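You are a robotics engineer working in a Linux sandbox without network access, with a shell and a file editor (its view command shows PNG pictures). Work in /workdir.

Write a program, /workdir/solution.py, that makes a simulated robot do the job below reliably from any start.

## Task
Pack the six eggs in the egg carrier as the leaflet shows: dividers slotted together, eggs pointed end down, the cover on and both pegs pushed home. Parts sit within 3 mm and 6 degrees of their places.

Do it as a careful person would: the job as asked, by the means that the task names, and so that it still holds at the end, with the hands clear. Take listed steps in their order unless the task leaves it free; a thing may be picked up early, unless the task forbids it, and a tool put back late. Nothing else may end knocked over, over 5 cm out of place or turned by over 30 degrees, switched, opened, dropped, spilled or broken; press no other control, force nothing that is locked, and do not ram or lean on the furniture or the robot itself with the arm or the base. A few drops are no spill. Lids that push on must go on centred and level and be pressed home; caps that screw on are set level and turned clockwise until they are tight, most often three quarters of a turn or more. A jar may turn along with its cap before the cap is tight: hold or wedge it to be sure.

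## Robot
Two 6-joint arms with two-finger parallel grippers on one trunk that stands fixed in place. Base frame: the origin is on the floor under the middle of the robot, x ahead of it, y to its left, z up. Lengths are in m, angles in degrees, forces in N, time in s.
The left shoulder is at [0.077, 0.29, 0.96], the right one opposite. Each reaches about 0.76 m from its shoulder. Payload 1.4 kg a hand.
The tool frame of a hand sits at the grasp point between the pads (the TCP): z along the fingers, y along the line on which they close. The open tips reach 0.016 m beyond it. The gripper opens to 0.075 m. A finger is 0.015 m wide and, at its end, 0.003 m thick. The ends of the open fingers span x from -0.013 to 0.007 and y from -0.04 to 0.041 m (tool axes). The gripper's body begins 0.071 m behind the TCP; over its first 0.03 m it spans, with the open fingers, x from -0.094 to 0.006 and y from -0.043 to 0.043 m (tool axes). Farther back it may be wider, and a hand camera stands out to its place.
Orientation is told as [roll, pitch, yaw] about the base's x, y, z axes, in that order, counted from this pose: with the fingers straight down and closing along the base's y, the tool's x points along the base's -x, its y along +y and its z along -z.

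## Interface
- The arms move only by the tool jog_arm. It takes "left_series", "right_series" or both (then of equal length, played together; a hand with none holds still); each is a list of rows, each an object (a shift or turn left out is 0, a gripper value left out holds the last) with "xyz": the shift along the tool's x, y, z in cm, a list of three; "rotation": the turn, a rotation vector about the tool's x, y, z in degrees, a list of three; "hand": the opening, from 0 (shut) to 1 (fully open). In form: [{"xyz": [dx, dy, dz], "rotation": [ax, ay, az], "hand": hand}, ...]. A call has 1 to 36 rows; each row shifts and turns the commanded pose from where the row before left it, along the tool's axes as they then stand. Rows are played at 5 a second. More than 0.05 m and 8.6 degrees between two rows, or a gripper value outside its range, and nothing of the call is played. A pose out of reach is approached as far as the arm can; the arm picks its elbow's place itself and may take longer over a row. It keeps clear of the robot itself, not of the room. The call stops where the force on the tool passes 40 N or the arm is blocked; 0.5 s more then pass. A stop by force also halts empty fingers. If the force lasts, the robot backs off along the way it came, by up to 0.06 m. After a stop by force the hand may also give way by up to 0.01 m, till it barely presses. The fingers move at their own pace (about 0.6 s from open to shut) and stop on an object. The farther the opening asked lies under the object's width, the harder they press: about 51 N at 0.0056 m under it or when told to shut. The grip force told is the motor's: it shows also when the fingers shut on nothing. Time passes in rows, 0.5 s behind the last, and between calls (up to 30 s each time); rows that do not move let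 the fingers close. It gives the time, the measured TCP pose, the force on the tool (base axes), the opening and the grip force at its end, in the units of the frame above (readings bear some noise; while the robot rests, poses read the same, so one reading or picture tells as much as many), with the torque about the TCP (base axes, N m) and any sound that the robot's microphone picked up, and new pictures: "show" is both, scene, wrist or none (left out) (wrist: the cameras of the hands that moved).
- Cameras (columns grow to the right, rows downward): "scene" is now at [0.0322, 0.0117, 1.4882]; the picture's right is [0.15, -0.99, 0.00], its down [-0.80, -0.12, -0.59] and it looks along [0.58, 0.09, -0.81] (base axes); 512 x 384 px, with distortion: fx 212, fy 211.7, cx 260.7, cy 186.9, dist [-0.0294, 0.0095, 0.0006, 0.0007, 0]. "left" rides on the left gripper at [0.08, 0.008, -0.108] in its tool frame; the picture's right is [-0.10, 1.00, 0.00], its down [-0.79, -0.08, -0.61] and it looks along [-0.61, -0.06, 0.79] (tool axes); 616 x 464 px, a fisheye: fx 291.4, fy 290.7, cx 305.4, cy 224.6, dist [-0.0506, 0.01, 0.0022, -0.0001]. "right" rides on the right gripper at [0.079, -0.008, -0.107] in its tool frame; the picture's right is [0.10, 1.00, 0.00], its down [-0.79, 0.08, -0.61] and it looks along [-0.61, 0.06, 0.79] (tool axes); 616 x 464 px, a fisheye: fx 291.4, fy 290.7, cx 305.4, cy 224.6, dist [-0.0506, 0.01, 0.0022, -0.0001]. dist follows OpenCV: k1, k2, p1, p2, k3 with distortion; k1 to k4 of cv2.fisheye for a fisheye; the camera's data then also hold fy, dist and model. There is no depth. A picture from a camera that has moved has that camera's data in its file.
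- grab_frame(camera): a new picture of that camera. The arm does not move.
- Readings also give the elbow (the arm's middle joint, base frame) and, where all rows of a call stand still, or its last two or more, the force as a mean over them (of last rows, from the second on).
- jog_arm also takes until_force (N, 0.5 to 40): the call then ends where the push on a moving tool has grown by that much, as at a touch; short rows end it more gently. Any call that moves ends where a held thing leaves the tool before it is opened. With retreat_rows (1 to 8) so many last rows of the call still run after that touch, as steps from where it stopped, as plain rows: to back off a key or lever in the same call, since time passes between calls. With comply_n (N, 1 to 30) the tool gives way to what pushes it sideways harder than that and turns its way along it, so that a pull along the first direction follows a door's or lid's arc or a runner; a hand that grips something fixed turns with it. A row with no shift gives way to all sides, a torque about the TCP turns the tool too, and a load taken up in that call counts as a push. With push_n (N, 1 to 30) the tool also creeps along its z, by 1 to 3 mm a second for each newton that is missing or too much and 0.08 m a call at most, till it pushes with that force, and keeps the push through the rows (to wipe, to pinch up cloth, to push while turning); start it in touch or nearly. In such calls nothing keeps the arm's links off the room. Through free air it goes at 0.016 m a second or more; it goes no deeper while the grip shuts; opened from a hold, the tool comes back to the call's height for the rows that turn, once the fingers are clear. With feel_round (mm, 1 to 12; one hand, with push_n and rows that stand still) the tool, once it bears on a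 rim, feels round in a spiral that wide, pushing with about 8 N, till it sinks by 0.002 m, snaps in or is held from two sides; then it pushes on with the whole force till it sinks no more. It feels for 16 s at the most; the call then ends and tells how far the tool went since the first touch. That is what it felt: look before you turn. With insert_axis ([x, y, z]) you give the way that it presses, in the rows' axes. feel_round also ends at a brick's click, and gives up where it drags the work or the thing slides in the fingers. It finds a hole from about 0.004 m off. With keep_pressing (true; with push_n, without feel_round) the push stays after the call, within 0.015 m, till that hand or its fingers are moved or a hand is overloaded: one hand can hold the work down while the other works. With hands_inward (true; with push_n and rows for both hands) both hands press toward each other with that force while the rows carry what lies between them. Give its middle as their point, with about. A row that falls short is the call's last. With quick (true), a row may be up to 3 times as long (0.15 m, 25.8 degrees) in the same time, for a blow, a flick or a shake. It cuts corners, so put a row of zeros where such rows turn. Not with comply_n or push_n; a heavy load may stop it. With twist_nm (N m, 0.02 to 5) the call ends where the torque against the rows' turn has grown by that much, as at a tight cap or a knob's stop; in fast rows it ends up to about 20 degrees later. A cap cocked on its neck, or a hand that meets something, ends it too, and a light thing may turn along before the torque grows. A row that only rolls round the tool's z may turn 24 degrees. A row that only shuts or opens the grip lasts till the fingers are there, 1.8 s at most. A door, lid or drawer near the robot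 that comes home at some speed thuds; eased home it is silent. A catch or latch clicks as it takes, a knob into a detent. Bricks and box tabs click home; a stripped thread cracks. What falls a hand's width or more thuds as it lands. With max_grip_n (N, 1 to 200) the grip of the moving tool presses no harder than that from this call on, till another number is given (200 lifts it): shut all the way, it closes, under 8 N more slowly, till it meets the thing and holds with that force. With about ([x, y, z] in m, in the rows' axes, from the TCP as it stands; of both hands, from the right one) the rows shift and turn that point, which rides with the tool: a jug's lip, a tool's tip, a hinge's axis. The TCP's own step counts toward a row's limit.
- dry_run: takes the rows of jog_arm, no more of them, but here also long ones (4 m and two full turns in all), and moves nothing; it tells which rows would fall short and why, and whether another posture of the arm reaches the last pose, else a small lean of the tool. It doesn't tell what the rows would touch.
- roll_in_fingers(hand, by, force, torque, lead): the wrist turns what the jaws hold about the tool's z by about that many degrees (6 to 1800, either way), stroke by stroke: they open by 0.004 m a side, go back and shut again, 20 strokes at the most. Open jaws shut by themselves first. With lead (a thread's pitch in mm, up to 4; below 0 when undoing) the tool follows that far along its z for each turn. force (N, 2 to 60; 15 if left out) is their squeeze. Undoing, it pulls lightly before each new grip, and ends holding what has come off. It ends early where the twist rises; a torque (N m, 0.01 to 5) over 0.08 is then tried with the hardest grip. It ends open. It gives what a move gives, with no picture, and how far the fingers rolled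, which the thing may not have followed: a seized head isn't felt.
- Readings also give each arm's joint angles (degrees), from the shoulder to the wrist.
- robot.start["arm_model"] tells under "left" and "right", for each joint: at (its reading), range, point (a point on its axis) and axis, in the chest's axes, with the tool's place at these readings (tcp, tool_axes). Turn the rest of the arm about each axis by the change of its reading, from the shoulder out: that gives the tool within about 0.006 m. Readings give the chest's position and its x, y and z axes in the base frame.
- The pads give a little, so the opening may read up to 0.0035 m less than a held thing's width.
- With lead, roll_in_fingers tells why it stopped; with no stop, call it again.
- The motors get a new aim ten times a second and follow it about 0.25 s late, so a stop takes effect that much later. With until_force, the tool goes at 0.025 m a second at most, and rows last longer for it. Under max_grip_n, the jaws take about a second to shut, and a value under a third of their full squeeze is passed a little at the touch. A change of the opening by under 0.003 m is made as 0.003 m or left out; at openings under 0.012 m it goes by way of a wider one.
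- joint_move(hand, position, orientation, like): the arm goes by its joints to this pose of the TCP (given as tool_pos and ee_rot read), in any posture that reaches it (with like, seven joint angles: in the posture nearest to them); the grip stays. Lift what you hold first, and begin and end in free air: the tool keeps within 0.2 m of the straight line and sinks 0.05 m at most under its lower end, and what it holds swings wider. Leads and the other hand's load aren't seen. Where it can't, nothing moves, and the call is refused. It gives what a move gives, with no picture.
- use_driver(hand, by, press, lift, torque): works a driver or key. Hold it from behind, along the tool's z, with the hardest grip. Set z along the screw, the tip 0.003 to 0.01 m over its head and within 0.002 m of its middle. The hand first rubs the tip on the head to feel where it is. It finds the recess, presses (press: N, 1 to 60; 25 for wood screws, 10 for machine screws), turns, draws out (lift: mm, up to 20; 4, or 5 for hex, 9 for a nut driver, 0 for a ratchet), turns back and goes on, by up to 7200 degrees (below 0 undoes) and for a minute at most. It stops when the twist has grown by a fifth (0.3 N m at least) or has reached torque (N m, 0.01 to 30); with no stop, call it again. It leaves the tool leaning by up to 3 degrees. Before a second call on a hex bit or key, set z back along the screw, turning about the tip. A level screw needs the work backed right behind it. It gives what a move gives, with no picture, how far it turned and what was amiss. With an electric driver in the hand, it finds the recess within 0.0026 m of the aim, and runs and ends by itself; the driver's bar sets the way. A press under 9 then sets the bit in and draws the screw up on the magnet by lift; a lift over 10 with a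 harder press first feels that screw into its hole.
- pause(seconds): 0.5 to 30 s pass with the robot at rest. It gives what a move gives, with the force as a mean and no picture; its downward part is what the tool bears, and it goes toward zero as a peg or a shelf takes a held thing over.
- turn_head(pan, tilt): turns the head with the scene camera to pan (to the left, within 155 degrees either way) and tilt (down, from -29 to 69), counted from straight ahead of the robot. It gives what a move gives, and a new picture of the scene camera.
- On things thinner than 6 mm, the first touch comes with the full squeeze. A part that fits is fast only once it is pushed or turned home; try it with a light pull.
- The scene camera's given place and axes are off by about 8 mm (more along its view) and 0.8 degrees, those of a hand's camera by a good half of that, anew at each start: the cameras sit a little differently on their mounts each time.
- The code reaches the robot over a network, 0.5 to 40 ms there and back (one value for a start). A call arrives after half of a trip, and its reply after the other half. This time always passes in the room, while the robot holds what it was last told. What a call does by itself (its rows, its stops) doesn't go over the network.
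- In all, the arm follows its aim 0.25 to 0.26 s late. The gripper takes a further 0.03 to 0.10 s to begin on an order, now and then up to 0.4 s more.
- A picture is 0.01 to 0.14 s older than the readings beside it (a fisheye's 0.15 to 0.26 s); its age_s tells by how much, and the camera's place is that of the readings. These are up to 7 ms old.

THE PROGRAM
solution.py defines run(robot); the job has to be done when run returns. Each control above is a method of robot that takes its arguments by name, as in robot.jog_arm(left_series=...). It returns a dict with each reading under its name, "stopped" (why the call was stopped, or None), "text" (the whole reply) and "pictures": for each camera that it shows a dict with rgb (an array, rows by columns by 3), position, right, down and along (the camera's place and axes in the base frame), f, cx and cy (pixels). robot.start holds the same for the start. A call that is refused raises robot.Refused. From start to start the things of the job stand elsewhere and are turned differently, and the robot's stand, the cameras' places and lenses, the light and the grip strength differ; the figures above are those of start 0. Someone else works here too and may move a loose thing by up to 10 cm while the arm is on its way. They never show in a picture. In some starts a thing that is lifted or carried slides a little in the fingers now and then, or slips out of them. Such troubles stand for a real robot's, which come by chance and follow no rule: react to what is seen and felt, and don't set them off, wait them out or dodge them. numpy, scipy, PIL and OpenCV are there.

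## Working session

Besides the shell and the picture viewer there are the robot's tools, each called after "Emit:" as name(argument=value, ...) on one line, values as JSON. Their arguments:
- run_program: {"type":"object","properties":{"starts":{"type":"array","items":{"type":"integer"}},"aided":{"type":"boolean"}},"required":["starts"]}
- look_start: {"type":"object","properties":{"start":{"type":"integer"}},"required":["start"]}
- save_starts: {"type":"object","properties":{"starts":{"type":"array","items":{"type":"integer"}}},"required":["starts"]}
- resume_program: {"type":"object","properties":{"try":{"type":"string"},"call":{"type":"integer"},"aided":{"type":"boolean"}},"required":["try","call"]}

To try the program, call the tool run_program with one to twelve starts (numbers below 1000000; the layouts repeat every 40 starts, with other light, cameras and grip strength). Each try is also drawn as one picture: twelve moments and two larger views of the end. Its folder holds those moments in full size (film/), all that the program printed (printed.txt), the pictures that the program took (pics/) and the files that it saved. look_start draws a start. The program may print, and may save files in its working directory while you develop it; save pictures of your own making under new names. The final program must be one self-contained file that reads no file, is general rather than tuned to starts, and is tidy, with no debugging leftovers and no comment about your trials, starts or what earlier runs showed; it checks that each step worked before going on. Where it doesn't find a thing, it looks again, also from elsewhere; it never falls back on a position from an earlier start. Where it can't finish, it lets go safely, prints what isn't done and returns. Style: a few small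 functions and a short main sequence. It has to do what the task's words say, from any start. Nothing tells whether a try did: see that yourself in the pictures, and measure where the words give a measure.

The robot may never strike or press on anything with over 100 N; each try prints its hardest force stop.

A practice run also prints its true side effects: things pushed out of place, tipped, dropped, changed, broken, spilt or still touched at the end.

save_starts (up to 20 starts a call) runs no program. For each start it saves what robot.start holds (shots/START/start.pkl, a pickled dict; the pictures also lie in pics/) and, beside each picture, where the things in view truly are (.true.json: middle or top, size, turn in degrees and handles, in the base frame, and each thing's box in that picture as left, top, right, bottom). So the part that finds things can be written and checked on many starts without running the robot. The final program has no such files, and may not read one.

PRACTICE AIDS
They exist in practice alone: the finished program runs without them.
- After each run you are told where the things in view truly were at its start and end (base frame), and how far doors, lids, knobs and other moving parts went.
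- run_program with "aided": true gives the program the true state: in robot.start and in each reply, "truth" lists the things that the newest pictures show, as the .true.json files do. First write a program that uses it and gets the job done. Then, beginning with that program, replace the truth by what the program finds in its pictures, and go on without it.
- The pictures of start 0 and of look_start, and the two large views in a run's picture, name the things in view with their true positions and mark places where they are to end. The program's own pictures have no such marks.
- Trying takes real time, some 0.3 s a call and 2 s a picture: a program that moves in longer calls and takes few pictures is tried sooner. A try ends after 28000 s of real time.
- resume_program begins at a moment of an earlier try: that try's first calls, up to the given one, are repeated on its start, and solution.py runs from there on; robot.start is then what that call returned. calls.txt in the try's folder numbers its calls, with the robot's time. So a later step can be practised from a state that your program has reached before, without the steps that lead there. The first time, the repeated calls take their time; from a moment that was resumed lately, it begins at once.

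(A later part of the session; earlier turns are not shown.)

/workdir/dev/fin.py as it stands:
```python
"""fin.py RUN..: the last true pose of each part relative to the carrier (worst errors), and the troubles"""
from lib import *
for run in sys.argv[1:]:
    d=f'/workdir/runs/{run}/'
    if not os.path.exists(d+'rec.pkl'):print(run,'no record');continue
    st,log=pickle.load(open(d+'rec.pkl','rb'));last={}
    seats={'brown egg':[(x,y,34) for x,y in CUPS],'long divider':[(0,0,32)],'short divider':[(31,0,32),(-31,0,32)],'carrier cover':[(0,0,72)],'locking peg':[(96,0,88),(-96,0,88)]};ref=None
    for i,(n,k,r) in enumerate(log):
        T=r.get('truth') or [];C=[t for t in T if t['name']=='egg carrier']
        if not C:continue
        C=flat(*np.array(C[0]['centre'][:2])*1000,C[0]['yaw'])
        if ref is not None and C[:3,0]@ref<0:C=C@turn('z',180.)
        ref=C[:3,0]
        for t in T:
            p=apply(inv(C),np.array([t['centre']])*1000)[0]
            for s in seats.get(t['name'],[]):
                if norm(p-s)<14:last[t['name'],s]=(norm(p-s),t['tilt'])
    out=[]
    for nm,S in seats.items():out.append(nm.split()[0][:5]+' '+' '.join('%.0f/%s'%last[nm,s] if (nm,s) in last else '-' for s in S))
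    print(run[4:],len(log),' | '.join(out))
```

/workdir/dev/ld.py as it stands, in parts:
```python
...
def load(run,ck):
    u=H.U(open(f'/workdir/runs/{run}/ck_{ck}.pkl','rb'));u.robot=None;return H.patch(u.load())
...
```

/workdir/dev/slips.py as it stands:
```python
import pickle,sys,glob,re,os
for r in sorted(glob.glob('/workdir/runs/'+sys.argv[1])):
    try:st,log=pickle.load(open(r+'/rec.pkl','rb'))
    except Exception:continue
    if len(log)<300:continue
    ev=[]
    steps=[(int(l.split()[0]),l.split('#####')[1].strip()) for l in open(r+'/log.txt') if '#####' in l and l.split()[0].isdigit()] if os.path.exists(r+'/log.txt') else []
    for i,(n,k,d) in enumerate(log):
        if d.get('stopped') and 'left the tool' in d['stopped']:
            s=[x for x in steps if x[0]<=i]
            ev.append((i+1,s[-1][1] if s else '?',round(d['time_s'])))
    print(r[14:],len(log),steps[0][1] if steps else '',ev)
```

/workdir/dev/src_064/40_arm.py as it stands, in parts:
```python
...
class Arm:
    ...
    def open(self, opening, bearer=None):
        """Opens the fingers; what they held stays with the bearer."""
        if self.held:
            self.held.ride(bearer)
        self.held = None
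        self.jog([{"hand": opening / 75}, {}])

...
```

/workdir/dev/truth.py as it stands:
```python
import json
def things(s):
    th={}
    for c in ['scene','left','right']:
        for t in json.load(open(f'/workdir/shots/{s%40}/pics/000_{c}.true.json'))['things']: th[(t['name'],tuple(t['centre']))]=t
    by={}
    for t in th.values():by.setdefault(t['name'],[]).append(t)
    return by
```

Emit:
run_program(starts=[200,204,205,206,211,213,225,226,227,228,230,231], aided=true)

```text
start 200: the program ran to its end; ended at 1712 s after 1712 calls; force stops 0; side effects: none; picture: runs/066_start200/film.png
truly, at the start (base frame, m): egg carrier middle [0.507, 0.103, 0.791], turned 50.0 degrees; long divider middle [0.56, 0.39, 0.76], turned -90.0 degrees; short divider middle [0.61, 0.39, 0.76], turned -90.0 degrees; short divider middle [0.66, 0.39, 0.76], turned -90.0 degrees; brown egg middle [0.397, -0.125, 0.774], turned -90.0 degrees; brown egg middle [0.472, -0.125, 0.774], turned -90.0 degrees; brown egg middle [0.397, -0.2, 0.774], turned -90.0 degrees; brown egg middle [0.472, -0.2, 0.774], turned -90.0 degrees; brown egg middle [0.397, -0.275, 0.774], turned -90.0 degrees; brown egg middle [0.472, -0.275, 0.774], turned -90.0 degrees; carrier cover middle [0.416, 0.412, 0.768], turned -94.0 degrees; locking peg middle [0.74, -0.022, 0.75], turned -47.0 degrees; locking peg middle [0.579, -0.261, 0.75], turned -110.0 degrees
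truly, at the end (base frame, m): egg carrier middle [0.369, 0.041, 0.791], turned 89.0 degrees; carrier cover middle [0.37, 0.043, 0.812], turned 89.0 degrees; locking peg middle [0.37, 0.137, 0.828], turned 88.0 degrees; locking peg middle [0.367, -0.055, 0.828], turned -91.0 degrees
1074 leaning [3.7]
cpu 236

start 204: the program ran to its end; ended at 1481 s after 1474 calls; force stops 0; side effects: none; picture: runs/066_start204/film.png
truly, at the start (base frame, m): egg carrier middle [0.553, 0.156, 0.791], turned -52.0 degrees; long divider middle [0.56, 0.44, 0.76], turned -90.0 degrees; short divider middle [0.61, 0.44, 0.76], turned -90.0 degrees; short divider middle [0.66, 0.44, 0.76], turned -90.0 degrees; brown egg middle [0.397, -0.075, 0.774], turned -90.0 degrees; brown egg middle [0.472, -0.075, 0.774], turned -90.0 degrees; brown egg middle [0.397, -0.15, 0.774], turned -90.0 degrees; brown egg middle [0.472, -0.15, 0.774], turned -90.0 degrees; brown egg middle [0.397, -0.225, 0.774], turned -90.0 degrees; brown egg middle [0.472, -0.225, 0.774], turned -90.0 degrees; carrier cover middle [0.411, 0.432, 0.768], turned 85.0 degrees; locking peg middle [0.653, -0.041, 0.75], turned -86.0 degrees; locking peg middle [0.614, -0.177, 0.75], turned -70.0 degrees
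truly, at the end (base frame, m): egg carrier middle [0.378, 0.095, 0.791], turned -89.0 degrees; carrier cover middle [0.377, 0.096, 0.812], turned -89.0 degrees; locking peg middle [0.378, 0.191, 0.828], turned 91.0 degrees; locking peg middle [0.378, -0.001, 0.828], turned -89.0 degrees
946 egg 5 of 6 / inspect : the egg is not where it was
1071 the cover / approach : the cover is not where it was
cpu 260

start 205: the program ran to its end; ended at 1582 s after 1588 calls; force stops 0; side effects: none; picture: runs/066_start205/film.png
truly, at the start (base frame, m): egg carrier middle [0.494, 0.03, 0.791], turned 169.0 degrees; long divider middle [0.56, 0.34, 0.76], turned -90.0 degrees; short divider middle [0.61, 0.34, 0.76], turned -90.0 degrees; short divider middle [0.66, 0.34, 0.76], turned -90.0 degrees; brown egg middle [0.397, -0.175, 0.774], turned -90.0 degrees; brown egg middle [0.472, -0.175, 0.774], turned -90.0 degrees; brown egg middle [0.397, -0.25, 0.774], turned -90.0 degrees; brown egg middle [0.472, -0.25, 0.774], turned -90.0 degrees; brown egg middle [0.56, -0.407, 0.768], turned 106.0 degrees; brown egg middle [0.472, -0.325, 0.774], turned -90.0 degrees; carrier cover middle [0.443, 0.294, 0.768], turned -93.0 degrees; locking peg middle [0.543, -0.101, 0.75], turned 73.0 degrees; locking peg middle [0.588, -0.234, 0.75], turned -88.0 degrees
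truly, at the end (base frame, m): egg carrier middle [0.377, -0.002, 0.791], turned 91.0 degrees; carrier cover middle [0.377, -0.002, 0.812], turned 91.0 degrees; locking peg middle [0.376, 0.094, 0.828], turned 91.0 degrees; locking peg middle [0.378, -0.098, 0.828], turned -90.0 degrees
1125 leaning [5.0]
cpu 215

start 206: the program ran to its end; ended at 1498 s after 1528 calls; force stops 0; side effects: none; picture: runs/066_start206/film.png
truly, at the start (base frame, m): egg carrier middle [0.554, 0.059, 0.791], turned -145.0 degrees; long divider middle [0.56, 0.39, 0.76], turned -90.0 degrees; short divider middle [0.61, 0.39, 0.76], turned -90.0 degrees; short divider middle [0.66, 0.39, 0.76], turned -90.0 degrees; brown egg middle [0.397, -0.125, 0.774], turned -90.0 degrees; brown egg middle [0.472, -0.125, 0.774], turned -90.0 degrees; brown egg middle [0.397, -0.2, 0.774], turned -90.0 degrees; brown egg middle [0.472, -0.2, 0.774], turned -90.0 degrees; brown egg middle [0.397, -0.275, 0.774], turned -90.0 degrees; brown egg middle [0.472, -0.275, 0.774], turned -90.0 degrees; carrier cover middle [0.437, 0.427, 0.768], turned -100.0 degrees; locking peg middle [0.563, -0.133, 0.75], turned -105.0 degrees; locking peg middle [0.564, -0.266, 0.75], turned 135.0 degrees
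truly, at the end (base frame, m): egg carrier middle [0.372, 0.03, 0.791], turned -91.0 degrees; carrier cover middle [0.371, 0.03, 0.812], turned 89.0 degrees; locking peg middle [0.373, 0.126, 0.828], turned 89.0 degrees; locking peg middle [0.369, -0.066, 0.828], turned -91.0 degrees
cpu 250

start 211: the program ran to its end; ended at 1550 s after 1586 calls; force stops 0; side effects: none; picture: runs/066_start211/film.png
truly, at the start (base frame, m): egg carrier middle [0.541, 0.118, 0.791], turned 73.0 degrees; long divider middle [0.56, 0.44, 0.76], turned -90.0 degrees; short divider middle [0.61, 0.44, 0.76], turned -90.0 degrees; short divider middle [0.66, 0.44, 0.76], turned -90.0 degrees; brown egg middle [0.397, -0.075, 0.774], turned -90.0 degrees; brown egg middle [0.591, -0.109, 0.768], turned 1.0 degrees; brown egg middle [0.397, -0.15, 0.774], turned -90.0 degrees; brown egg middle [0.472, -0.15, 0.774], turned -90.0 degrees; brown egg middle [0.397, -0.225, 0.774], turned -90.0 degrees; brown egg middle [0.472, -0.225, 0.774], turned -90.0 degrees; carrier cover middle [0.408, 0.39, 0.768], turned -86.0 degrees; locking peg middle [0.543, -0.198, 0.75], turned 92.0 degrees; locking peg middle [0.727, -0.278, 0.75], turned 137.0 degrees
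truly, at the end (base frame, m): egg carrier middle [0.374, 0.088, 0.791], turned 90.0 degrees; carrier cover middle [0.374, 0.088, 0.812], turned 90.0 degrees; locking peg middle [0.375, -0.008, 0.828], turned -90.0 degrees; locking peg middle [0.375, 0.184, 0.828], turned 90.0 degrees
43 bringing the carrier near / approach : the carrier is not where it was
cpu 220

start 213: the program ran to its end; ended at 1443 s after 1482 calls; force stops 0; side effects: none; picture: runs/066_start213/film.png
truly, at the start (base frame, m): egg carrier middle [0.554, 0.133, 0.791], turned 44.0 degrees; long divider middle [0.56, 0.44, 0.76], turned -90.0 degrees; short divider middle [0.61, 0.44, 0.76], turned -90.0 degrees; short divider middle [0.66, 0.44, 0.76], turned -90.0 degrees; brown egg middle [0.397, -0.075, 0.774], turned -90.0 degrees; brown egg middle [0.472, -0.075, 0.774], turned -90.0 degrees; brown egg middle [0.397, -0.15, 0.774], turned -90.0 degrees; brown egg middle [0.472, -0.15, 0.774], turned -90.0 degrees; brown egg middle [0.397, -0.225, 0.774], turned -90.0 degrees; brown egg middle [0.472, -0.225, 0.774], turned -90.0 degrees; carrier cover middle [0.407, 0.443, 0.768], turned -87.0 degrees; locking peg middle [0.658, -0.028, 0.75], turned -156.0 degrees; locking peg middle [0.593, -0.188, 0.75], turned -84.0 degrees
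truly, at the end (base frame, m): egg carrier middle [0.377, 0.094, 0.791], turned 90.0 degrees; carrier cover middle [0.376, 0.095, 0.812], turned 90.0 degrees; locking peg middle [0.376, 0.19, 0.828], turned 90.0 degrees; locking peg middle [0.378, -0.002, 0.828], turned -90.0 degrees
1279 peg 2 of 2 / approach : the peg is not where it was
cpu 218

start 225: the program ran to its end; ended at 1434 s after 1422 calls; force stops 0; side effects: none; picture: runs/066_start225/film.png
truly, at the start (base frame, m): egg carrier middle [0.396, 0.04, 0.791], turned 5.0 degrees; long divider middle [0.46, 0.34, 0.76], turned -90.0 degrees; short divider middle [0.51, 0.34, 0.76], turned -90.0 degrees; short divider middle [0.56, 0.34, 0.76], turned -90.0 degrees; brown egg middle [0.297, -0.175, 0.774], turned -90.0 degrees; brown egg middle [0.427, -0.164, 0.768], turned 164.0 degrees; brown egg middle [0.297, -0.25, 0.774], turned -90.0 degrees; brown egg middle [0.372, -0.25, 0.774], turned -90.0 degrees; brown egg middle [0.297, -0.325, 0.774], turned -90.0 degrees; brown egg middle [0.372, -0.325, 0.774], turned -90.0 degrees; carrier cover middle [0.327, 0.312, 0.768], turned -102.0 degrees; locking peg middle [0.488, -0.225, 0.75], turned -7.0 degrees; locking peg middle [0.488, -0.409, 0.75], turned -18.0 degrees
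truly, at the end (base frame, m): egg carrier middle [0.34, -0.002, 0.791], turned -89.0 degrees; carrier cover middle [0.34, -0.003, 0.812], turned 91.0 degrees; locking peg middle [0.34, -0.1, 0.828], turned -89.0 degrees; locking peg middle [0.338, 0.094, 0.828], turned 91.0 degrees
cpu 241

start 226: the program ran to its end; ended at 1446 s after 1418 calls; force stops 0; side effects: none; picture: runs/066_start226/film.png
truly, at the start (base frame, m): egg carrier middle [0.418, 0.182, 0.791], turned -86.0 degrees; long divider middle [0.46, 0.44, 0.76], turned -90.0 degrees; short divider middle [0.51, 0.44, 0.76], turned -90.0 degrees; short divider middle [0.56, 0.44, 0.76], turned -90.0 degrees; brown egg middle [0.297, -0.075, 0.774], turned -90.0 degrees; brown egg middle [0.372, -0.075, 0.774], turned -90.0 degrees; brown egg middle [0.297, -0.15, 0.774], turned -90.0 degrees; brown egg middle [0.372, -0.15, 0.774], turned -90.0 degrees; brown egg middle [0.297, -0.225, 0.774], turned -90.0 degrees; brown egg middle [0.372, -0.225, 0.774], turned -90.0 degrees; carrier cover middle [0.309, 0.505, 0.768], turned -86.0 degrees; locking peg middle [0.525, 0.023, 0.75], turned -143.0 degrees; locking peg middle [0.567, -0.223, 0.75], turned -112.0 degrees
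truly, at the end (base frame, m): egg carrier middle [0.336, 0.09, 0.791], turned -89.0 degrees; carrier cover middle [0.337, 0.091, 0.812], turned 91.0 degrees; locking peg middle [0.336, 0.186, 0.828], turned 90.0 degrees; locking peg middle [0.337, -0.006, 0.828], turned -89.0 degrees
cpu 212

start 227: the program ran to its end; ended at 2146 s after 2036 calls; force stops 0; side effects: none; picture: runs/066_start227/film.png
truly, at the start (base frame, m): egg carrier middle [0.309, 0.025, 0.791], turned -11.0 degrees; long divider middle [0.41, 0.34, 0.76], turned -90.0 degrees; short divider middle [0.46, 0.34, 0.76], turned -90.0 degrees; short divider middle [0.51, 0.34, 0.76], turned -90.0 degrees; brown egg middle [0.247, -0.175, 0.774], turned -90.0 degrees; brown egg middle [0.322, -0.175, 0.774], turned -90.0 degrees; brown egg middle [0.247, -0.25, 0.774], turned -90.0 degrees; brown egg middle [0.322, -0.25, 0.774], turned -90.0 degrees; brown egg middle [0.247, -0.325, 0.774], turned -90.0 degrees; brown egg middle [0.322, -0.325, 0.774], turned -90.0 degrees; carrier cover middle [0.288, 0.3, 0.768], turned 96.0 degrees; locking peg middle [0.437, -0.17, 0.75], turned 92.0 degrees; locking peg middle [0.42, -0.322, 0.75], turned 108.0 degrees; leaflet middle [0.617, -0.025, 0.873], turned -82.0 degrees
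truly, at the end (base frame, m): egg carrier middle [0.34, -0.002, 0.791], turned -91.0 degrees; carrier cover middle [0.341, -0.003, 0.812], turned 89.0 degrees; locking peg middle [0.342, 0.094, 0.828], turned 89.0 degrees; locking peg middle [0.338, -0.098, 0.828], turned -91.0 degrees
569 slide noted [42.2 40.9] [-0.0 0.0 -10.3]
653 egg 2 of 6 / approve : the egg does not sit right
733 egg 2 of 6 / approve : the egg does not sit right
766 egg 2 of 6 / shut : the left arm was stopped: stopped in row 4 (left hand): the held thing left the tool; the commanded pose is now the measured one
1313 leaning [66.2]
1319 turn egg 69
1426 standing the eggs upright / approach : the egg is not where it was
1453 standing the eggs upright / approach : the egg is not where it was
1480 standing the eggs upright / approach : the egg is not where it was
cpu 367

start 228: the program ran to its end; ended at 1437 s after 1463 calls; force stops 0; side effects: none; picture: runs/066_start228/film.png
truly, at the start (base frame, m): egg carrier middle [0.424, 0.081, 0.791], turned -13.0 degrees; long divider middle [0.51, 0.34, 0.76], turned -90.0 degrees; short divider middle [0.56, 0.34, 0.76], turned -90.0 degrees; short divider middle [0.61, 0.34, 0.76], turned -90.0 degrees; brown egg middle [0.347, -0.175, 0.774], turned -90.0 degrees; brown egg middle [0.422, -0.175, 0.774], turned -90.0 degrees; brown egg middle [0.347, -0.25, 0.774], turned -90.0 degrees; brown egg middle [0.422, -0.25, 0.774], turned -90.0 degrees; brown egg middle [0.469, -0.473, 0.768], turned 59.0 degrees; brown egg middle [0.422, -0.325, 0.774], turned -90.0 degrees; carrier cover middle [0.385, 0.371, 0.768], turned -92.0 degrees; locking peg middle [0.459, -0.09, 0.75], turned -81.0 degrees; locking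 peg middle [0.494, -0.361, 0.75], turned 77.0 degrees
truly, at the end (base frame, m): egg carrier middle [0.337, 0.002, 0.791], turned -89.0 degrees; carrier cover middle [0.337, 0.003, 0.812], turned 91.0 degrees; locking peg middle [0.336, 0.098, 0.828], turned 91.0 degrees; locking peg middle [0.339, -0.095, 0.828], turned -87.0 degrees
830 egg 4 of 6 / inspect : the egg is not where it was
1305 peg 2 of 2 / approach : the peg is not where it was
cpu 205

start 230: the program ran to its end; ended at 1480 s after 1523 calls; force stops 0; side effects: none; picture: runs/066_start230/film.png
truly, at the start (base frame, m): egg carrier middle [0.481, 0.049, 0.791], turned 34.0 degrees; long divider middle [0.51, 0.39, 0.76], turned -90.0 degrees; short divider middle [0.56, 0.39, 0.76], turned -90.0 degrees; short divider middle [0.61, 0.39, 0.76], turned -90.0 degrees; brown egg middle [0.347, -0.125, 0.774], turned -90.0 degrees; brown egg middle [0.422, -0.125, 0.774], turned -90.0 degrees; brown egg middle [0.347, -0.2, 0.774], turned -90.0 degrees; brown egg middle [0.422, -0.2, 0.774], turned -90.0 degrees; brown egg middle [0.479, -0.424, 0.768], turned 118.0 degrees; brown egg middle [0.583, -0.365, 0.768], turned 35.0 degrees; carrier cover middle [0.368, 0.329, 0.768], turned -94.0 degrees; locking peg middle [0.625, -0.117, 0.75], turned 131.0 degrees; locking peg middle [0.509, -0.302, 0.75], turned 98.0 degrees
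truly, at the end (base frame, m): egg carrier middle [0.342, 0.036, 0.791], turned 90.0 degrees; carrier cover middle [0.342, 0.036, 0.812], turned 90.0 degrees; locking peg middle [0.342, 0.132, 0.828], turned 90.0 degrees; locking peg middle [0.342, -0.06, 0.828], turned -90.0 degrees
cpu 275

start 231: the program ran to its end; ended at 1787 s after 1730 calls; force stops 0; side effects: none; picture: runs/066_start231/film.png
truly, at the start (base frame, m): egg carrier middle [0.468, 0.196, 0.791], turned -164.0 degrees; long divider middle [0.46, 0.44, 0.76], turned -90.0 degrees; short divider middle [0.51, 0.44, 0.76], turned -90.0 degrees; short divider middle [0.56, 0.44, 0.76], turned -90.0 degrees; brown egg middle [0.297, -0.075, 0.774], turned -90.0 degrees; brown egg middle [0.427, -0.039, 0.768], turned -6.0 degrees; brown egg middle [0.297, -0.15, 0.774], turned -90.0 degrees; brown egg middle [0.372, -0.15, 0.774], turned -90.0 degrees; brown egg middle [0.391, -0.345, 0.768], turned -111.0 degrees; brown egg middle [0.372, -0.225, 0.774], turned -90.0 degrees; carrier cover middle [0.345, 0.452, 0.768], turned -98.0 degrees; locking peg middle [0.582, -0.044, 0.75], turned -99.0 degrees; locking peg middle [0.546, -0.251, 0.75], turned 38.0 degrees
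truly, at the end (base frame, m): egg carrier middle [0.336, 0.119, 0.791], turned 92.0 degrees; carrier cover middle [0.335, 0.121, 0.812], turned 92.0 degrees; locking peg middle [0.333, 0.215, 0.828], turned 92.0 degrees; locking peg middle [0.339, 0.023, 0.828], turned -88.0 degrees
763 egg 4 of 6 / approach : the egg is not where it was
883 turn egg 89
cpu 316
```

```bash
cd /workdir; cp dev/solution_064.py solution.py; cd dev; python3 fin.py $(cd ../runs; ls -d 066_*); python3 slips.py '066_*'
```

```text
start200 1712 brown 1/1 0/1 1/0 0/0 1/1 0/0 | long 1/0 | short 1/0 0/0 | carri 2/0 | locki 1/0 0/0
start204 1474 brown 1/1 1/1 1/1 1/0 1/1 1/3 | long 1/0 | short 1/0 1/0 | carri 1/0 | locki 2/0 2/0
start205 1588 brown 0/1 1/1 0/2 1/0 1/0 1/0 | long 1/0 | short 1/0 0/0 | carri 0/0 | locki 1/0 1/0
start206 1528 brown 0/1 0/1 0/1 0/0 1/1 1/1 | long 0/0 | short 0/0 1/0 | carri 1/0 | locki 1/0 1/0
start211 1586 brown 0/1 0/1 0/0 0/1 0/0 0/1 | long 1/0 | short 1/0 0/0 | carri 0/0 | locki 1/0 1/0
start213 1482 brown 0/1 1/1 0/0 0/0 0/0 0/1 | long 1/0 | short 0/0 1/0 | carri 1/0 | locki 1/0 1/0
start225 1422 brown 1/0 0/1 1/1 0/1 1/0 0/3 | long 0/0 | short 1/0 1/0 | carri 1/0 | locki 3/0 0/0
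start226 1418 brown 1/1 1/0 1/1 1/0 1/1 1/0 | long 1/0 | short 1/0 1/0 | carri 1/0 | locki 1/0 2/0
start227 2036 brown 1/2 0/0 1/0 0/1 1/0 0/0 | long 1/0 | short 1/0 1/0 | carri 1/0 | locki 0/0 0/0
start228 1463 brown 0/0 1/1 0/0 1/3 0/1 1/1 | long 0/0 | short 1/0 1/0 | carri 1/0 | locki 1/0 1/0
start230 1523 brown 0/1 1/1 0/1 0/2 0/3 0/0 | long 0/0 | short 0/0 0/0 | carri 0/0 | locki 0/0 0/0
start231 1730 brown 1/0 1/0 0/1 1/0 0/0 0/1 | long 1/0 | short 1/0 1/0 | carri 2/0 | locki 0/0 0/0
066_start200 1712 finding the parts []
066_start204 1474 finding the parts []
066_start205 1588 finding the parts []
066_start206 1528 finding the parts []
066_start211 1586 finding the parts []
066_start213 1482 finding the parts []
066_start225 1422 finding the parts []
066_start226 1418 finding the parts []
066_start227 2036 finding the parts [(766, 'egg 2 of 6', 792)]
066_start228 1463 finding the parts []
066_start230 1523 finding the parts []
066_start231 1730 finding the parts []
```

```bash
cd /workdir; cmp solution.py dev/solution_064.py && echo "solution = 064"; sed -n 305,385p src/80_steps.py; grep -n -E "#####" runs/066_start225/log.txt | tail -6
```

```text
solution = 064
    later = [[plan_entry(cell, peg.copy(cell.carrier.pose @ seat @ inv(peg.pose)), entry)[0]] for seat in seats]
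    return plan_peg(cell, peg, grasps, seats, (38, 26), penalty + later)


def enter_peg(cell, peg, entry):
    """Puts a peg's tip through a post. One that lies awkwardly is first laid on the cover and taken anew."""
    for relay in (True, False)[int(plan_entry(cell, peg, entry)[0] < 20):]:
        plan = plan_relay if relay else plan_entry
        arm, grasp, seat = cheapest([plan(cell, peg, entry)], peg)
        if not arm.held:
            take(cell, arm, peg, grasp, (10, 20), 25, 36)
            arm.slide(raised(arm.pose, 25.0), step=7, tries=0)
            arm, _, seat = cheapest([plan(cell, peg, entry)], peg)
        way = [(0, 14), (0, 0.5)] if relay else [(-24, 12), (-22, 0.6), (-10, 0.6), (0, 0.6)]
        put(cell, arm, seat, [shift(x, 0, z) for x, z in way], None, (0, 0.7, -0.4))
        withdraw(arm, arm.width + 8, cell.carrier)
        inspect(cell, arm, peg, None, 8)


def plan_pinch(cell, peg, home):
    yaw, pitch = options((90, 270), (0, 10, 20, 30))
    height = 14 + 10 * np.sin(np.radians(pitch)) + 7.6 * np.cos(np.radians(pitch))
    pinches = home @ grips((-15, 0, height), aimed(yaw, pitch))
    costs = np.array([cell.cost(arm, cell.carrier.pose @ pinches, 74, [peg], 45) + pitch / 10 for arm in cell.arms])
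    arm, best = np.unravel_index(costs.argmin(), costs.shape)
    return cheapest([(costs.min(), cell.arms[arm], pinches[best])], peg)


def push_peg_home(cell, peg, home):
    """Squeezes the peg's head against its post, so that the carrier is not pushed about."""
    arm, pinch = plan_pinch(cell, peg, home)
    for _ in range(3):
        approach(cell, arm, cell.carrier, pinch, 75)
        arm.shut(60)
        span = arm.width
        withdraw(arm, span + 20)
        if 24 < span < 29.5:
            peg.local = home
            return approve(cell, arm, peg, home)
        pinch = shift(z=2.0 if span > 24 else -2.0) @ pinch
    raise Lost(peg)


def is_begun(peg, home):
    """Whether a peg's tip is already in the post."""
    return norm(between(home @ shift(-9.0), peg.pose) * (1, 1, 1, 0.5, 0.5, 0.5)) < 14


def fit_peg(cell):
    """Puts the next peg into the post that suits it best, and pushes it home."""
    peg = min(cell.loose("peg"), key=lambda peg: (peg.bearer is None, norm(peg.middle - cell.right.root)))
    for _ in range(3):
        if beyond_grasp(cell, peg):
            rake_peg(cell, peg)
    seats = cell.vacant("peg", PEG_SEATS)
    begun = [seat for seat in seats if is_begun(peg, cell.carrier.pose @ seat)]
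    seat = begun[0] if begun else min(seats, key=lambda seat: plan_entry(cell, peg, seat @ shift(-15.0))[0])
    if peg.bearer in cell.arms or not begun:
        enter_peg(cell, peg, seat @ shift(-15.0))
    push_peg_home(cell, peg, seat)


def check_pegs(cell):
    """Looks at both pegs once more, and pushes home one that has crept out."""
    while cell.loose("peg"):
        fit_peg(cell)
    for peg in cell.all("peg"):
        arm, seat = min(cell.arms, key=lambda arm: norm(peg.middle - arm.root)), peg.local
        cell.park(cell.other(arm))
        cell.watch(arm, cell.carrier.middle + (peg.middle - cell.carrier.middle) / 2, None, 80, 230)
        peg.seated = False
        inspect(cell, arm, peg, None, 12)
        if sits(cell, peg, seat, arm):
            peg.seated, peg.local = True, seat
        else:
            fit_peg(cell)
347:1053  ##### standing the eggs upright
355:1060  ##### the cover
390:1159  ##### peg 1 of 2
437:1273  ##### peg 2 of 2
488:1414  ##### checking the pegs
499:1421  ##### finish
```

View /workdir/runs/066_start227/film.png

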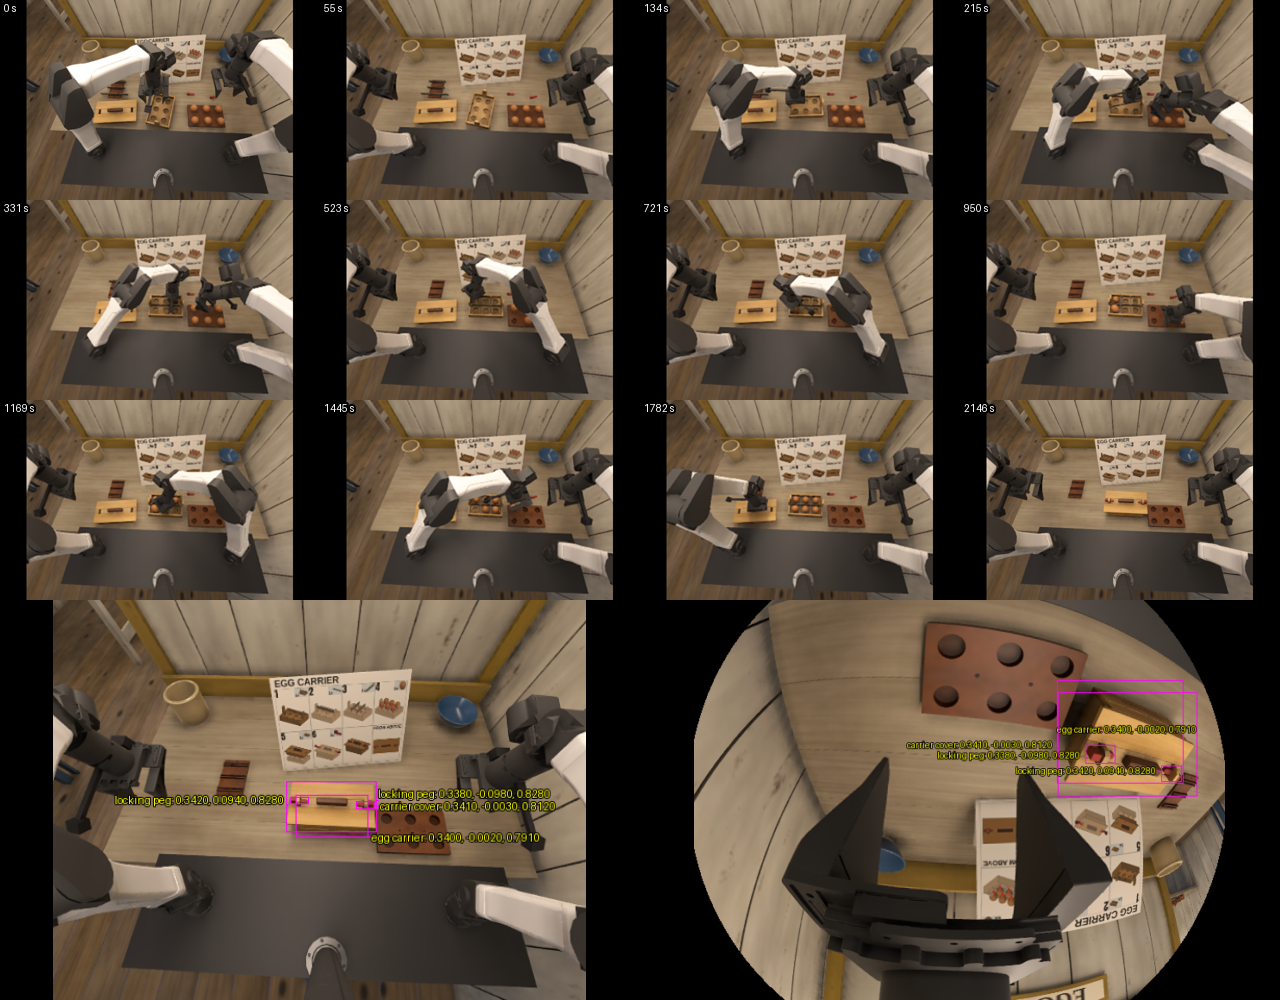

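```bash
cd /workdir; sed -n 390,505p runs/066_start225/log.txt | cut -c1-220; sed -n 251,275p src/70_handling.py
```

```text
1159  ##### peg 1 of 2
1159  APPROACH peg
1160    travel l [260.0 420.0 990.0] q [ 27.  -5. 107.  73.  -4. -27.]
1161    travel r [505.5 -239.8 813.7] q [ 9. 45. 78. 52. 12. 73.]
1163    see r peg 0.90 moved [-3.2 2.1 -0.6 0.1 0.3 0.7]
1170    slide r 7 calls way [-4.0 3.2 -31.3] err [0.4 -0.5 1.2 -0.1 -0.1 0.1] lead [-2.5 1.3 -3.7]
1172    see r peg 0.84 moved [-0.6 2.3 0.1 -0.0 0.2 0.2]
1178    slide r 6 calls way [-0.7 5.1 -22.9] err [-0.0 -0.1 -0.3 -0.1 0.1 -0.1] lead [-1.0 1.5 -3.2]
1180    see r peg 0.75 moved [-0.4 0.1 0.0 -0.1 0.1 0.2]
1182  shut r 17.2
1186  slide r 4 calls way [-0.2 -2.6 24.7] err [-1.1 1.7 -0.2 0.0 0.0 0.2] lead [-0.0 -0.8 2.8]
1186  PUT
1187    carry r 1 calls err [0.4 -2.1 -0.5 -0.2 0.4 0.2]
1189      see r carrier 0.75 moved [0.9 -0.7 -1.2 -0.0 -0.4 0.6]
1189      see r peg 0.81 moved [-0.0 0.1 -0.3 0.1 0.0 -0.0]
1189    => peg [136.4 -0.0 105.5] ypr [180.0 0.1 1.0] grip [1.6 16.1 28.1] F [1.9 0.3 0.3]
1198    slide r 9 calls way [-0.5 1.4 -15.6] err [-0.4 0.2 -0.4 -0.1 -0.0 -0.1] lead [0.5 0.8 0.3]
1200      see r carrier 0.81 moved [0.7 -0.6 0.2 -0.0 -0.0 0.3]
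1200    => peg [134.0 -0.2 89.4] ypr [-180.0 0.0 0.1] grip [1.6 16.1 28.1] F [-1.1 -0.4 -0.7]
1203    slide r 3 calls way [0.2 1.0 -10.8] err [-0.2 0.2 0.1 -0.2 0.1 0.2] lead [-0.8 0.0 -1.9]
1205      see r carrier 0.86 moved [-0.4 0.9 -0.0 -0.0 -0.0 0.6]
1205    => peg [133.5 0.4 78.9] ypr [-179.9 0.2 0.2] grip [1.6 16.1 28.1] F [0.4 -1.2 0.4]
1212    slide r 7 calls way [-0.7 12.4 -0.3] err [0.3 -0.2 0.1 -0.1 -0.1 -0.2] lead [-1.4 1.7 -0.4]
1214      see r carrier 0.86 moved [-0.1 0.9 0.5 0.1 0.1 0.6]
1214    => peg [121.8 0.6 78.5] ypr [179.8 0.2 -0.1] grip [1.6 16.1 28.1] F [-1.2 -0.6 0.0]
1223    slide r 9 calls way [-0.6 10.7 0.1] err [0.7 0.7 0.0 0.0 -0.2 -0.1] lead [-6.3 -0.1 -1.0]
1225      see r carrier 0.81 moved [-0.0 0.5 0.6 0.1 0.1 0.3]
1225    => peg [110.5 1.1 78.3] ypr [-179.9 0.1 -0.2] grip [1.6 16.1 28.1] F [0.9 -0.4 0.5]
1234  slide r 7 calls way [0.0 0.0 45.0] err [0.2 0.1 -0.1 0.0 -0.1 0.1] lead [-0.3 1.2 2.6]
1236    see r carrier 0.75 moved [1.3 -0.8 -0.4 -0.2 -0.1 0.5]
1236    see r peg 0.89 moved [-1.7 0.1 -0.6 0.1 -0.0 -1.3]
1236  => peg [110.6 0.1 78.0] ypr [178.8 0.3 -0.4] F [0.5 -0.1 -0.6]
1236  PUSH_PEG_HOME peg
1236    APPROACH carrier
1237      travel r [339.1 -110.4 898.3] q [ 31.  24.  94.  61.   0. -29.]
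1239      see r carrier 0.93 moved [1.0 -0.9 -1.1 0.3 -0.4 0.4]
1246      slide r 7 calls way [0.5 -1.4 -30.5] err [0.4 -0.5 1.1 0.1 -0.1 -0.2] lead [-0.3 -1.4 -2.9]
1248      see r carrier 0.86 moved [0.5 0.4 -0.2 0.2 -0.4 0.0]
1259      slide r 11 calls way [-0.4 0.6 -23.6] err [0.5 -0.7 -0.1 0.2 -0.1 -0.0] lead [-0.2 0.5 1.6]
1261      see r carrier 0.81 moved [1.5 0.3 0.4 0.3 -0.9 -0.1]
1262    shut r 27.0
1271    slide r 7 calls way [0.0 0.0 45.0] err [0.4 -0.3 -0.1 0.0 -0.1 0.0] lead [1.1 -0.1 3.1]
1271    APPROVE peg
1273        see r carrier 0.91 moved [-0.1 -3.3 -0.6 -0.3 0.6 -0.3]
1273        see r peg 0.87 moved [-1.9 0.1 0.1 -0.0 0.0 0.4]
1273      => peg [95.8 -1.9 78.1] ypr [-179.6 0.1 0.1] F [-0.1 0.3 -0.4]
1273  CHECKPOINT 14
1273  ##### peg 2 of 2
1273  APPROACH peg
1274    travel r [508.1 -404.6 814.1] q [-10.  49.  71.  62. -22. -97.]
1276    see r peg 0.94 moved [-3.6 -1.7 -1.8 -0.3 0.2 1.3]
1283    slide r 7 calls way [-6.1 -6.6 -33.5] err [0.9 0.2 0.6 -0.0 -0.1 0.1] lead [-1.6 -0.9 -4.1]
1285    see r peg 0.86 moved [-0.2 0.0 0.0 -0.1 0.0 0.0]
1295    slide r 10 calls way [-2.2 -4.2 -21.8] err [0.0 -0.3 -0.2 -0.0 0.4 0.1] lead [-0.5 -0.5 -3.9]
1297    see r peg 0.88 moved [-0.2 0.9 0.0 0.0 -0.1 -0.5]
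1304    slide r 7 calls way [-0.5 1.2 0.1] err [-1.5 -0.0 0.0 0.2 0.1 -0.1] lead [-3.8 2.0 -4.4]
1306    see r peg 0.84 moved [-0.0 0.5 0.3 -0.0 -0.0 -0.1]
1312    slide r 6 calls way [1.5 0.6 0.4] err [-0.1 0.4 -0.1 0.2 0.2 -0.2] lead [0.5 1.4 -3.5]
1314    see r peg 0.88 moved [0.6 0.4 -0.2 -0.0 -0.1 0.3]
1316  shut r 17.2
1320  slide r 4 calls way [1.5 4.5 24.0] err [-0.5 -0.3 -1.3 0.0 0.1 0.2] lead [2.1 1.5 5.1]
1320  PUT
1322    carry r 2 calls err [-0.2 -2.2 -4.8 -0.7 0.5 -0.3]
1324      see r carrier 0.82 moved [-1.9 3.9 1.0 0.4 0.1 0.1]
1324      see r peg 0.89 moved [1.9 0.0 -0.6 -0.1 -0.0 0.1]
1324    => peg [-129.9 3.4 97.2] ypr [-0.1 -1.3 -0.4] grip [5.4 -16.0 28.1] F [1.0 3.1 0.1]
1333    slide r 9 calls way [-3.7 4.5 -6.9] err [1.0 1.2 2.3 0.4 -0.1 -0.1] lead [-1.5 1.3 -0.1]
1335      see r carrier 0.84 moved [-0.4 0.8 0.0 0.1 0.1 0.2]
1335    => peg [-136.2 0.9 91.5] ypr [-0.1 0.2 0.3] grip [5.4 -16.0 28.1] F [0.5 2.1 -0.1]
1345    slide r 10 calls way [-0.7 -3.0 -13.0] err [-0.5 -0.6 -0.6 -0.4 0.3 -0.2] lead [0.7 0.2 -2.0]
1347      see r carrier 0.84 moved [0.8 -0.7 0.1 -0.1 -0.0 -0.2]
1347    => peg [-133.4 -2.1 78.4] ypr [0.1 -0.4 -0.3] grip [5.4 -15.9 28.1] F [-0.8 -2.5 -0.3]
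1357    slide r 10 calls way [2.1 -12.5 0.1] err [1.7 1.9 -0.5 0.9 -0.5 -0.3] lead [1.4 -8.0 -4.5]
1359      see r carrier 0.84 moved [0.6 0.1 0.2 -0.1 0.0 0.4]
1359    => peg [-123.4 1.6 77.8] ypr [-0.3 0.8 0.6] grip [5.4 -15.9 28.0] F [-0.6 1.2 0.2]
1369    slide r 10 calls way [-1.3 -12.0 0.5] err [0.6 3.2 -0.8 1.4 -0.1 0.1] lead [-7.5 -8.0 -0.4]
1371      see r carrier 0.84 moved [-1.5 -1.4 -0.1 -0.1 0.1 0.2]
1371    => peg [-115.2 1.9 77.9] ypr [0.3 1.5 0.2] grip [5.4 -15.8 28.0] F [1.5 2.0 -0.6]
1380  slide r 7 calls way [0.0 0.0 45.0] err [-0.0 -0.1 -0.0 0.2 0.0 0.1] lead [0.3 1.4 5.4]
1382    see r carrier 0.89 moved [1.7 0.1 0.2 0.2 -0.3 0.5]
1382    see r peg 0.86 moved [-2.1 0.2 0.3 -0.1 -0.2 5.1]
1382  => peg [-116.0 0.9 78.3] ypr [5.4 1.6 0.3] F [0.0 -0.3 -1.8]
1382  PUSH_PEG_HOME peg
1382    APPROACH carrier
1383      travel r [260.0 -320.0 990.0] q [ -5. -16. 115.  70.   1.   6.]
1384      travel l [336.7 108.9 899.8] q [-29.  28.  90.  67.   1.  30.]
1386      see l carrier 0.95 moved [-2.1 -3.3 -0.7 -0.7 -0.1 0.3]
1393      slide l 7 calls way [-1.4 -5.9 -30.6] err [0.5 0.1 1.1 0.1 -0.0 0.2] lead [-1.3 -2.1 -1.4]
1395      see l carrier 0.80 moved [0.2 -0.3 -0.7 -0.2 -0.0 0.1]
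1400      slide l 5 calls way [-0.5 -0.1 -24.3] err [0.1 -0.5 0.0 -0.1 -0.1 0.1] lead [-1.2 -2.8 -1.6]
1402      see l carrier 0.71 moved [0.9 0.3 -0.3 -0.1 0.1 0.1]
1403    shut l 27.2
1412    slide l 7 calls way [0.0 0.0 45.0] err [-0.1 0.3 -1.3 -0.0 0.0 0.1] lead [0.9 -3.3 4.1]
1412    APPROVE peg
1414        see l carrier 0.90 moved [-1.1 1.9 0.5 0.2 0.1 0.1]
1414        see l peg 0.87 moved [-0.2 -0.0 -0.1 0.0 0.0 0.5]
1414      => peg [-96.0 -0.2 77.9] ypr [0.5 0.0 -0.0] F [0.2 -0.2 -0.5]
1414  CHECKPOINT 15
1414  ##### checking the pegs
1415  travel l [328.5 41.0 935.0] q [-42.  27.  82.  66.   0.   1.]
1417    see l carrier 0.95 moved [-0.3 -1.0 0.9 0.1 0.2 0.6]
1417    see l peg 0.86 moved [1.4 -0.1 -1.2 0.0 0.0 -0.2]
1417  => peg [-95.9 1.4 76.8] ypr [-0.2 0.0 -0.1] F [-0.4 1.4 -0.7]
1418  travel l [260.0 420.0 990.0] q [ 27.  -5. 107.  74.  -4. -27.]
1419  travel r [348.0 -27.7 907.7] q [44. 36. 72. 68.  0. -0.]
1421    see r carrier 0.85 moved [0.2 -0.4 -0.2 -0.1 0.3 0.1]
1421    see r peg 0.78 moved [-1.2 -1.3 -1.9 0.0 0.1 -0.8]
1421  => peg [97.2 -1.2 76.1] ypr [179.2 -0.0 0.1] F [-0.7 -1.1 -0.8]
1421  CHECKPOINT 16
1421  ##### finish
1422  travel r [260.0 -320.0 990.0] q [ -5. -16. 115.  70.   1.   6.]
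def sits(cell, thing, seat, arm):
    """Whether a thing is in its seat as far as the arm's camera can tell, that is, across its line of sight."""
    centre = shift(*thing.shape.middle)
    error = to_step(inv(cell.carrier.pose @ seat @ centre) @ thing.pose @ centre)
    error *= (thing.name != "divider", 1, 1, 1, 1, thing.shape is not EGG)
    ray = (inv(thing.pose @ centre) @ arm.pose @ arm.mount)[:3, 3]
    error /= 2 if thing.shape is EGG else 1
    return norm(np.cross(error[:3], ray / norm(ray))) < 2.8 and norm(error[:3]) < 7 and norm(error[3:]) < 5


def approve(cell, arm, thing, seat, observer=None):
    """Marks a thing as done once a camera has seen it in its seat; looks from other sides while that is in doubt."""
    judge = observer or arm
    for turned in (0, -40, 40):
        if turned:
            arm, observer = judge, None
            cell.park(cell.other(arm))
            cell.watch(arm, thing.middle, bearing(arm, thing.middle) + turned, 55, 220)
        try:
            if (inspect(cell, arm, thing, observer, 8) or turned > 0) and sits(cell, thing, seat, judge):
                thing.seated, thing.bearer, thing.local = True, cell.carrier, seat
                return
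        except Lost as lost:
            if lost.thing is not thing or turned > 0:
                raise
```

```bash
cd /workdir/dev; cat > pegend.py <<'E'
"""pegend.py RUN: the true peg and cover places relative to the carrier through the last steps"""
from lib import *
run=sys.argv[1];st,log=pickle.load(open(f'/workdir/runs/{run}/rec.pkl','rb'));prev=None
for i,(n,k,r) in enumerate(log):
    if i<int(sys.argv[2]):continue
    T=r.get('truth') or []
    row=[(t['name'][:7],tuple(np.round(np.array(t['centre'])*1000).astype(int).tolist()),t['yaw']) for t in T if t['name'] in('egg carrier','carrier cover','locking peg')]
    if row and row!=prev:print(i+1,n,round(r['left_width']*1000,1),round(r['right_width']*1000,1),row);prev=row
E
python3 pegend.py 066_start225 1150 | cut -c1-230 | tail -50
```

```text
1151 jog_arm 34.8 74.4 [('egg car', (339, 0, 791), -89.0), ('carrier', (339, 0, 812), 92.0), ('locking', (488, -225, 750), -7.0)]
1182 jog_arm 34.8 17.2 [('egg car', (339, 0, 791), -89.0), ('carrier', (339, 0, 812), 92.0), ('locking', (489, -225, 750), -8.0)]
1183 jog_arm 34.8 17.2 [('egg car', (339, 0, 791), -89.0), ('carrier', (339, 0, 812), 92.0), ('locking', (485, -226, 751), -8.0)]
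1184 jog_arm 34.8 17.2 [('egg car', (339, 0, 791), -89.0), ('carrier', (339, 0, 812), 92.0), ('locking', (490, -225, 762), -7.0)]
1185 jog_arm 34.8 17.2 [('egg car', (339, 0, 791), -89.0), ('carrier', (339, 0, 812), 92.0), ('locking', (490, -225, 769), -7.0)]
1186 jog_arm 34.8 17.2 [('egg car', (339, 0, 791), -89.0), ('carrier', (339, 0, 812), 92.0), ('locking', (487, -225, 774), -7.0)]
1187 jog_arm 34.8 17.2 [('egg car', (339, 0, 791), -89.0), ('carrier', (339, 0, 812), 92.0), ('locking', (340, -137, 856), -89.0)]Traceback (most recent call last):
  File "/workdir/dev/pegend.py", line 8, in <module>
    if row and row!=prev:print(i+1,n,round(r['left_width']*1000,1),round(r['right_width']*1000,1),row);prev=row
                                           ~^^^^^^^^^^^^^^
KeyError: 'left_width'
```

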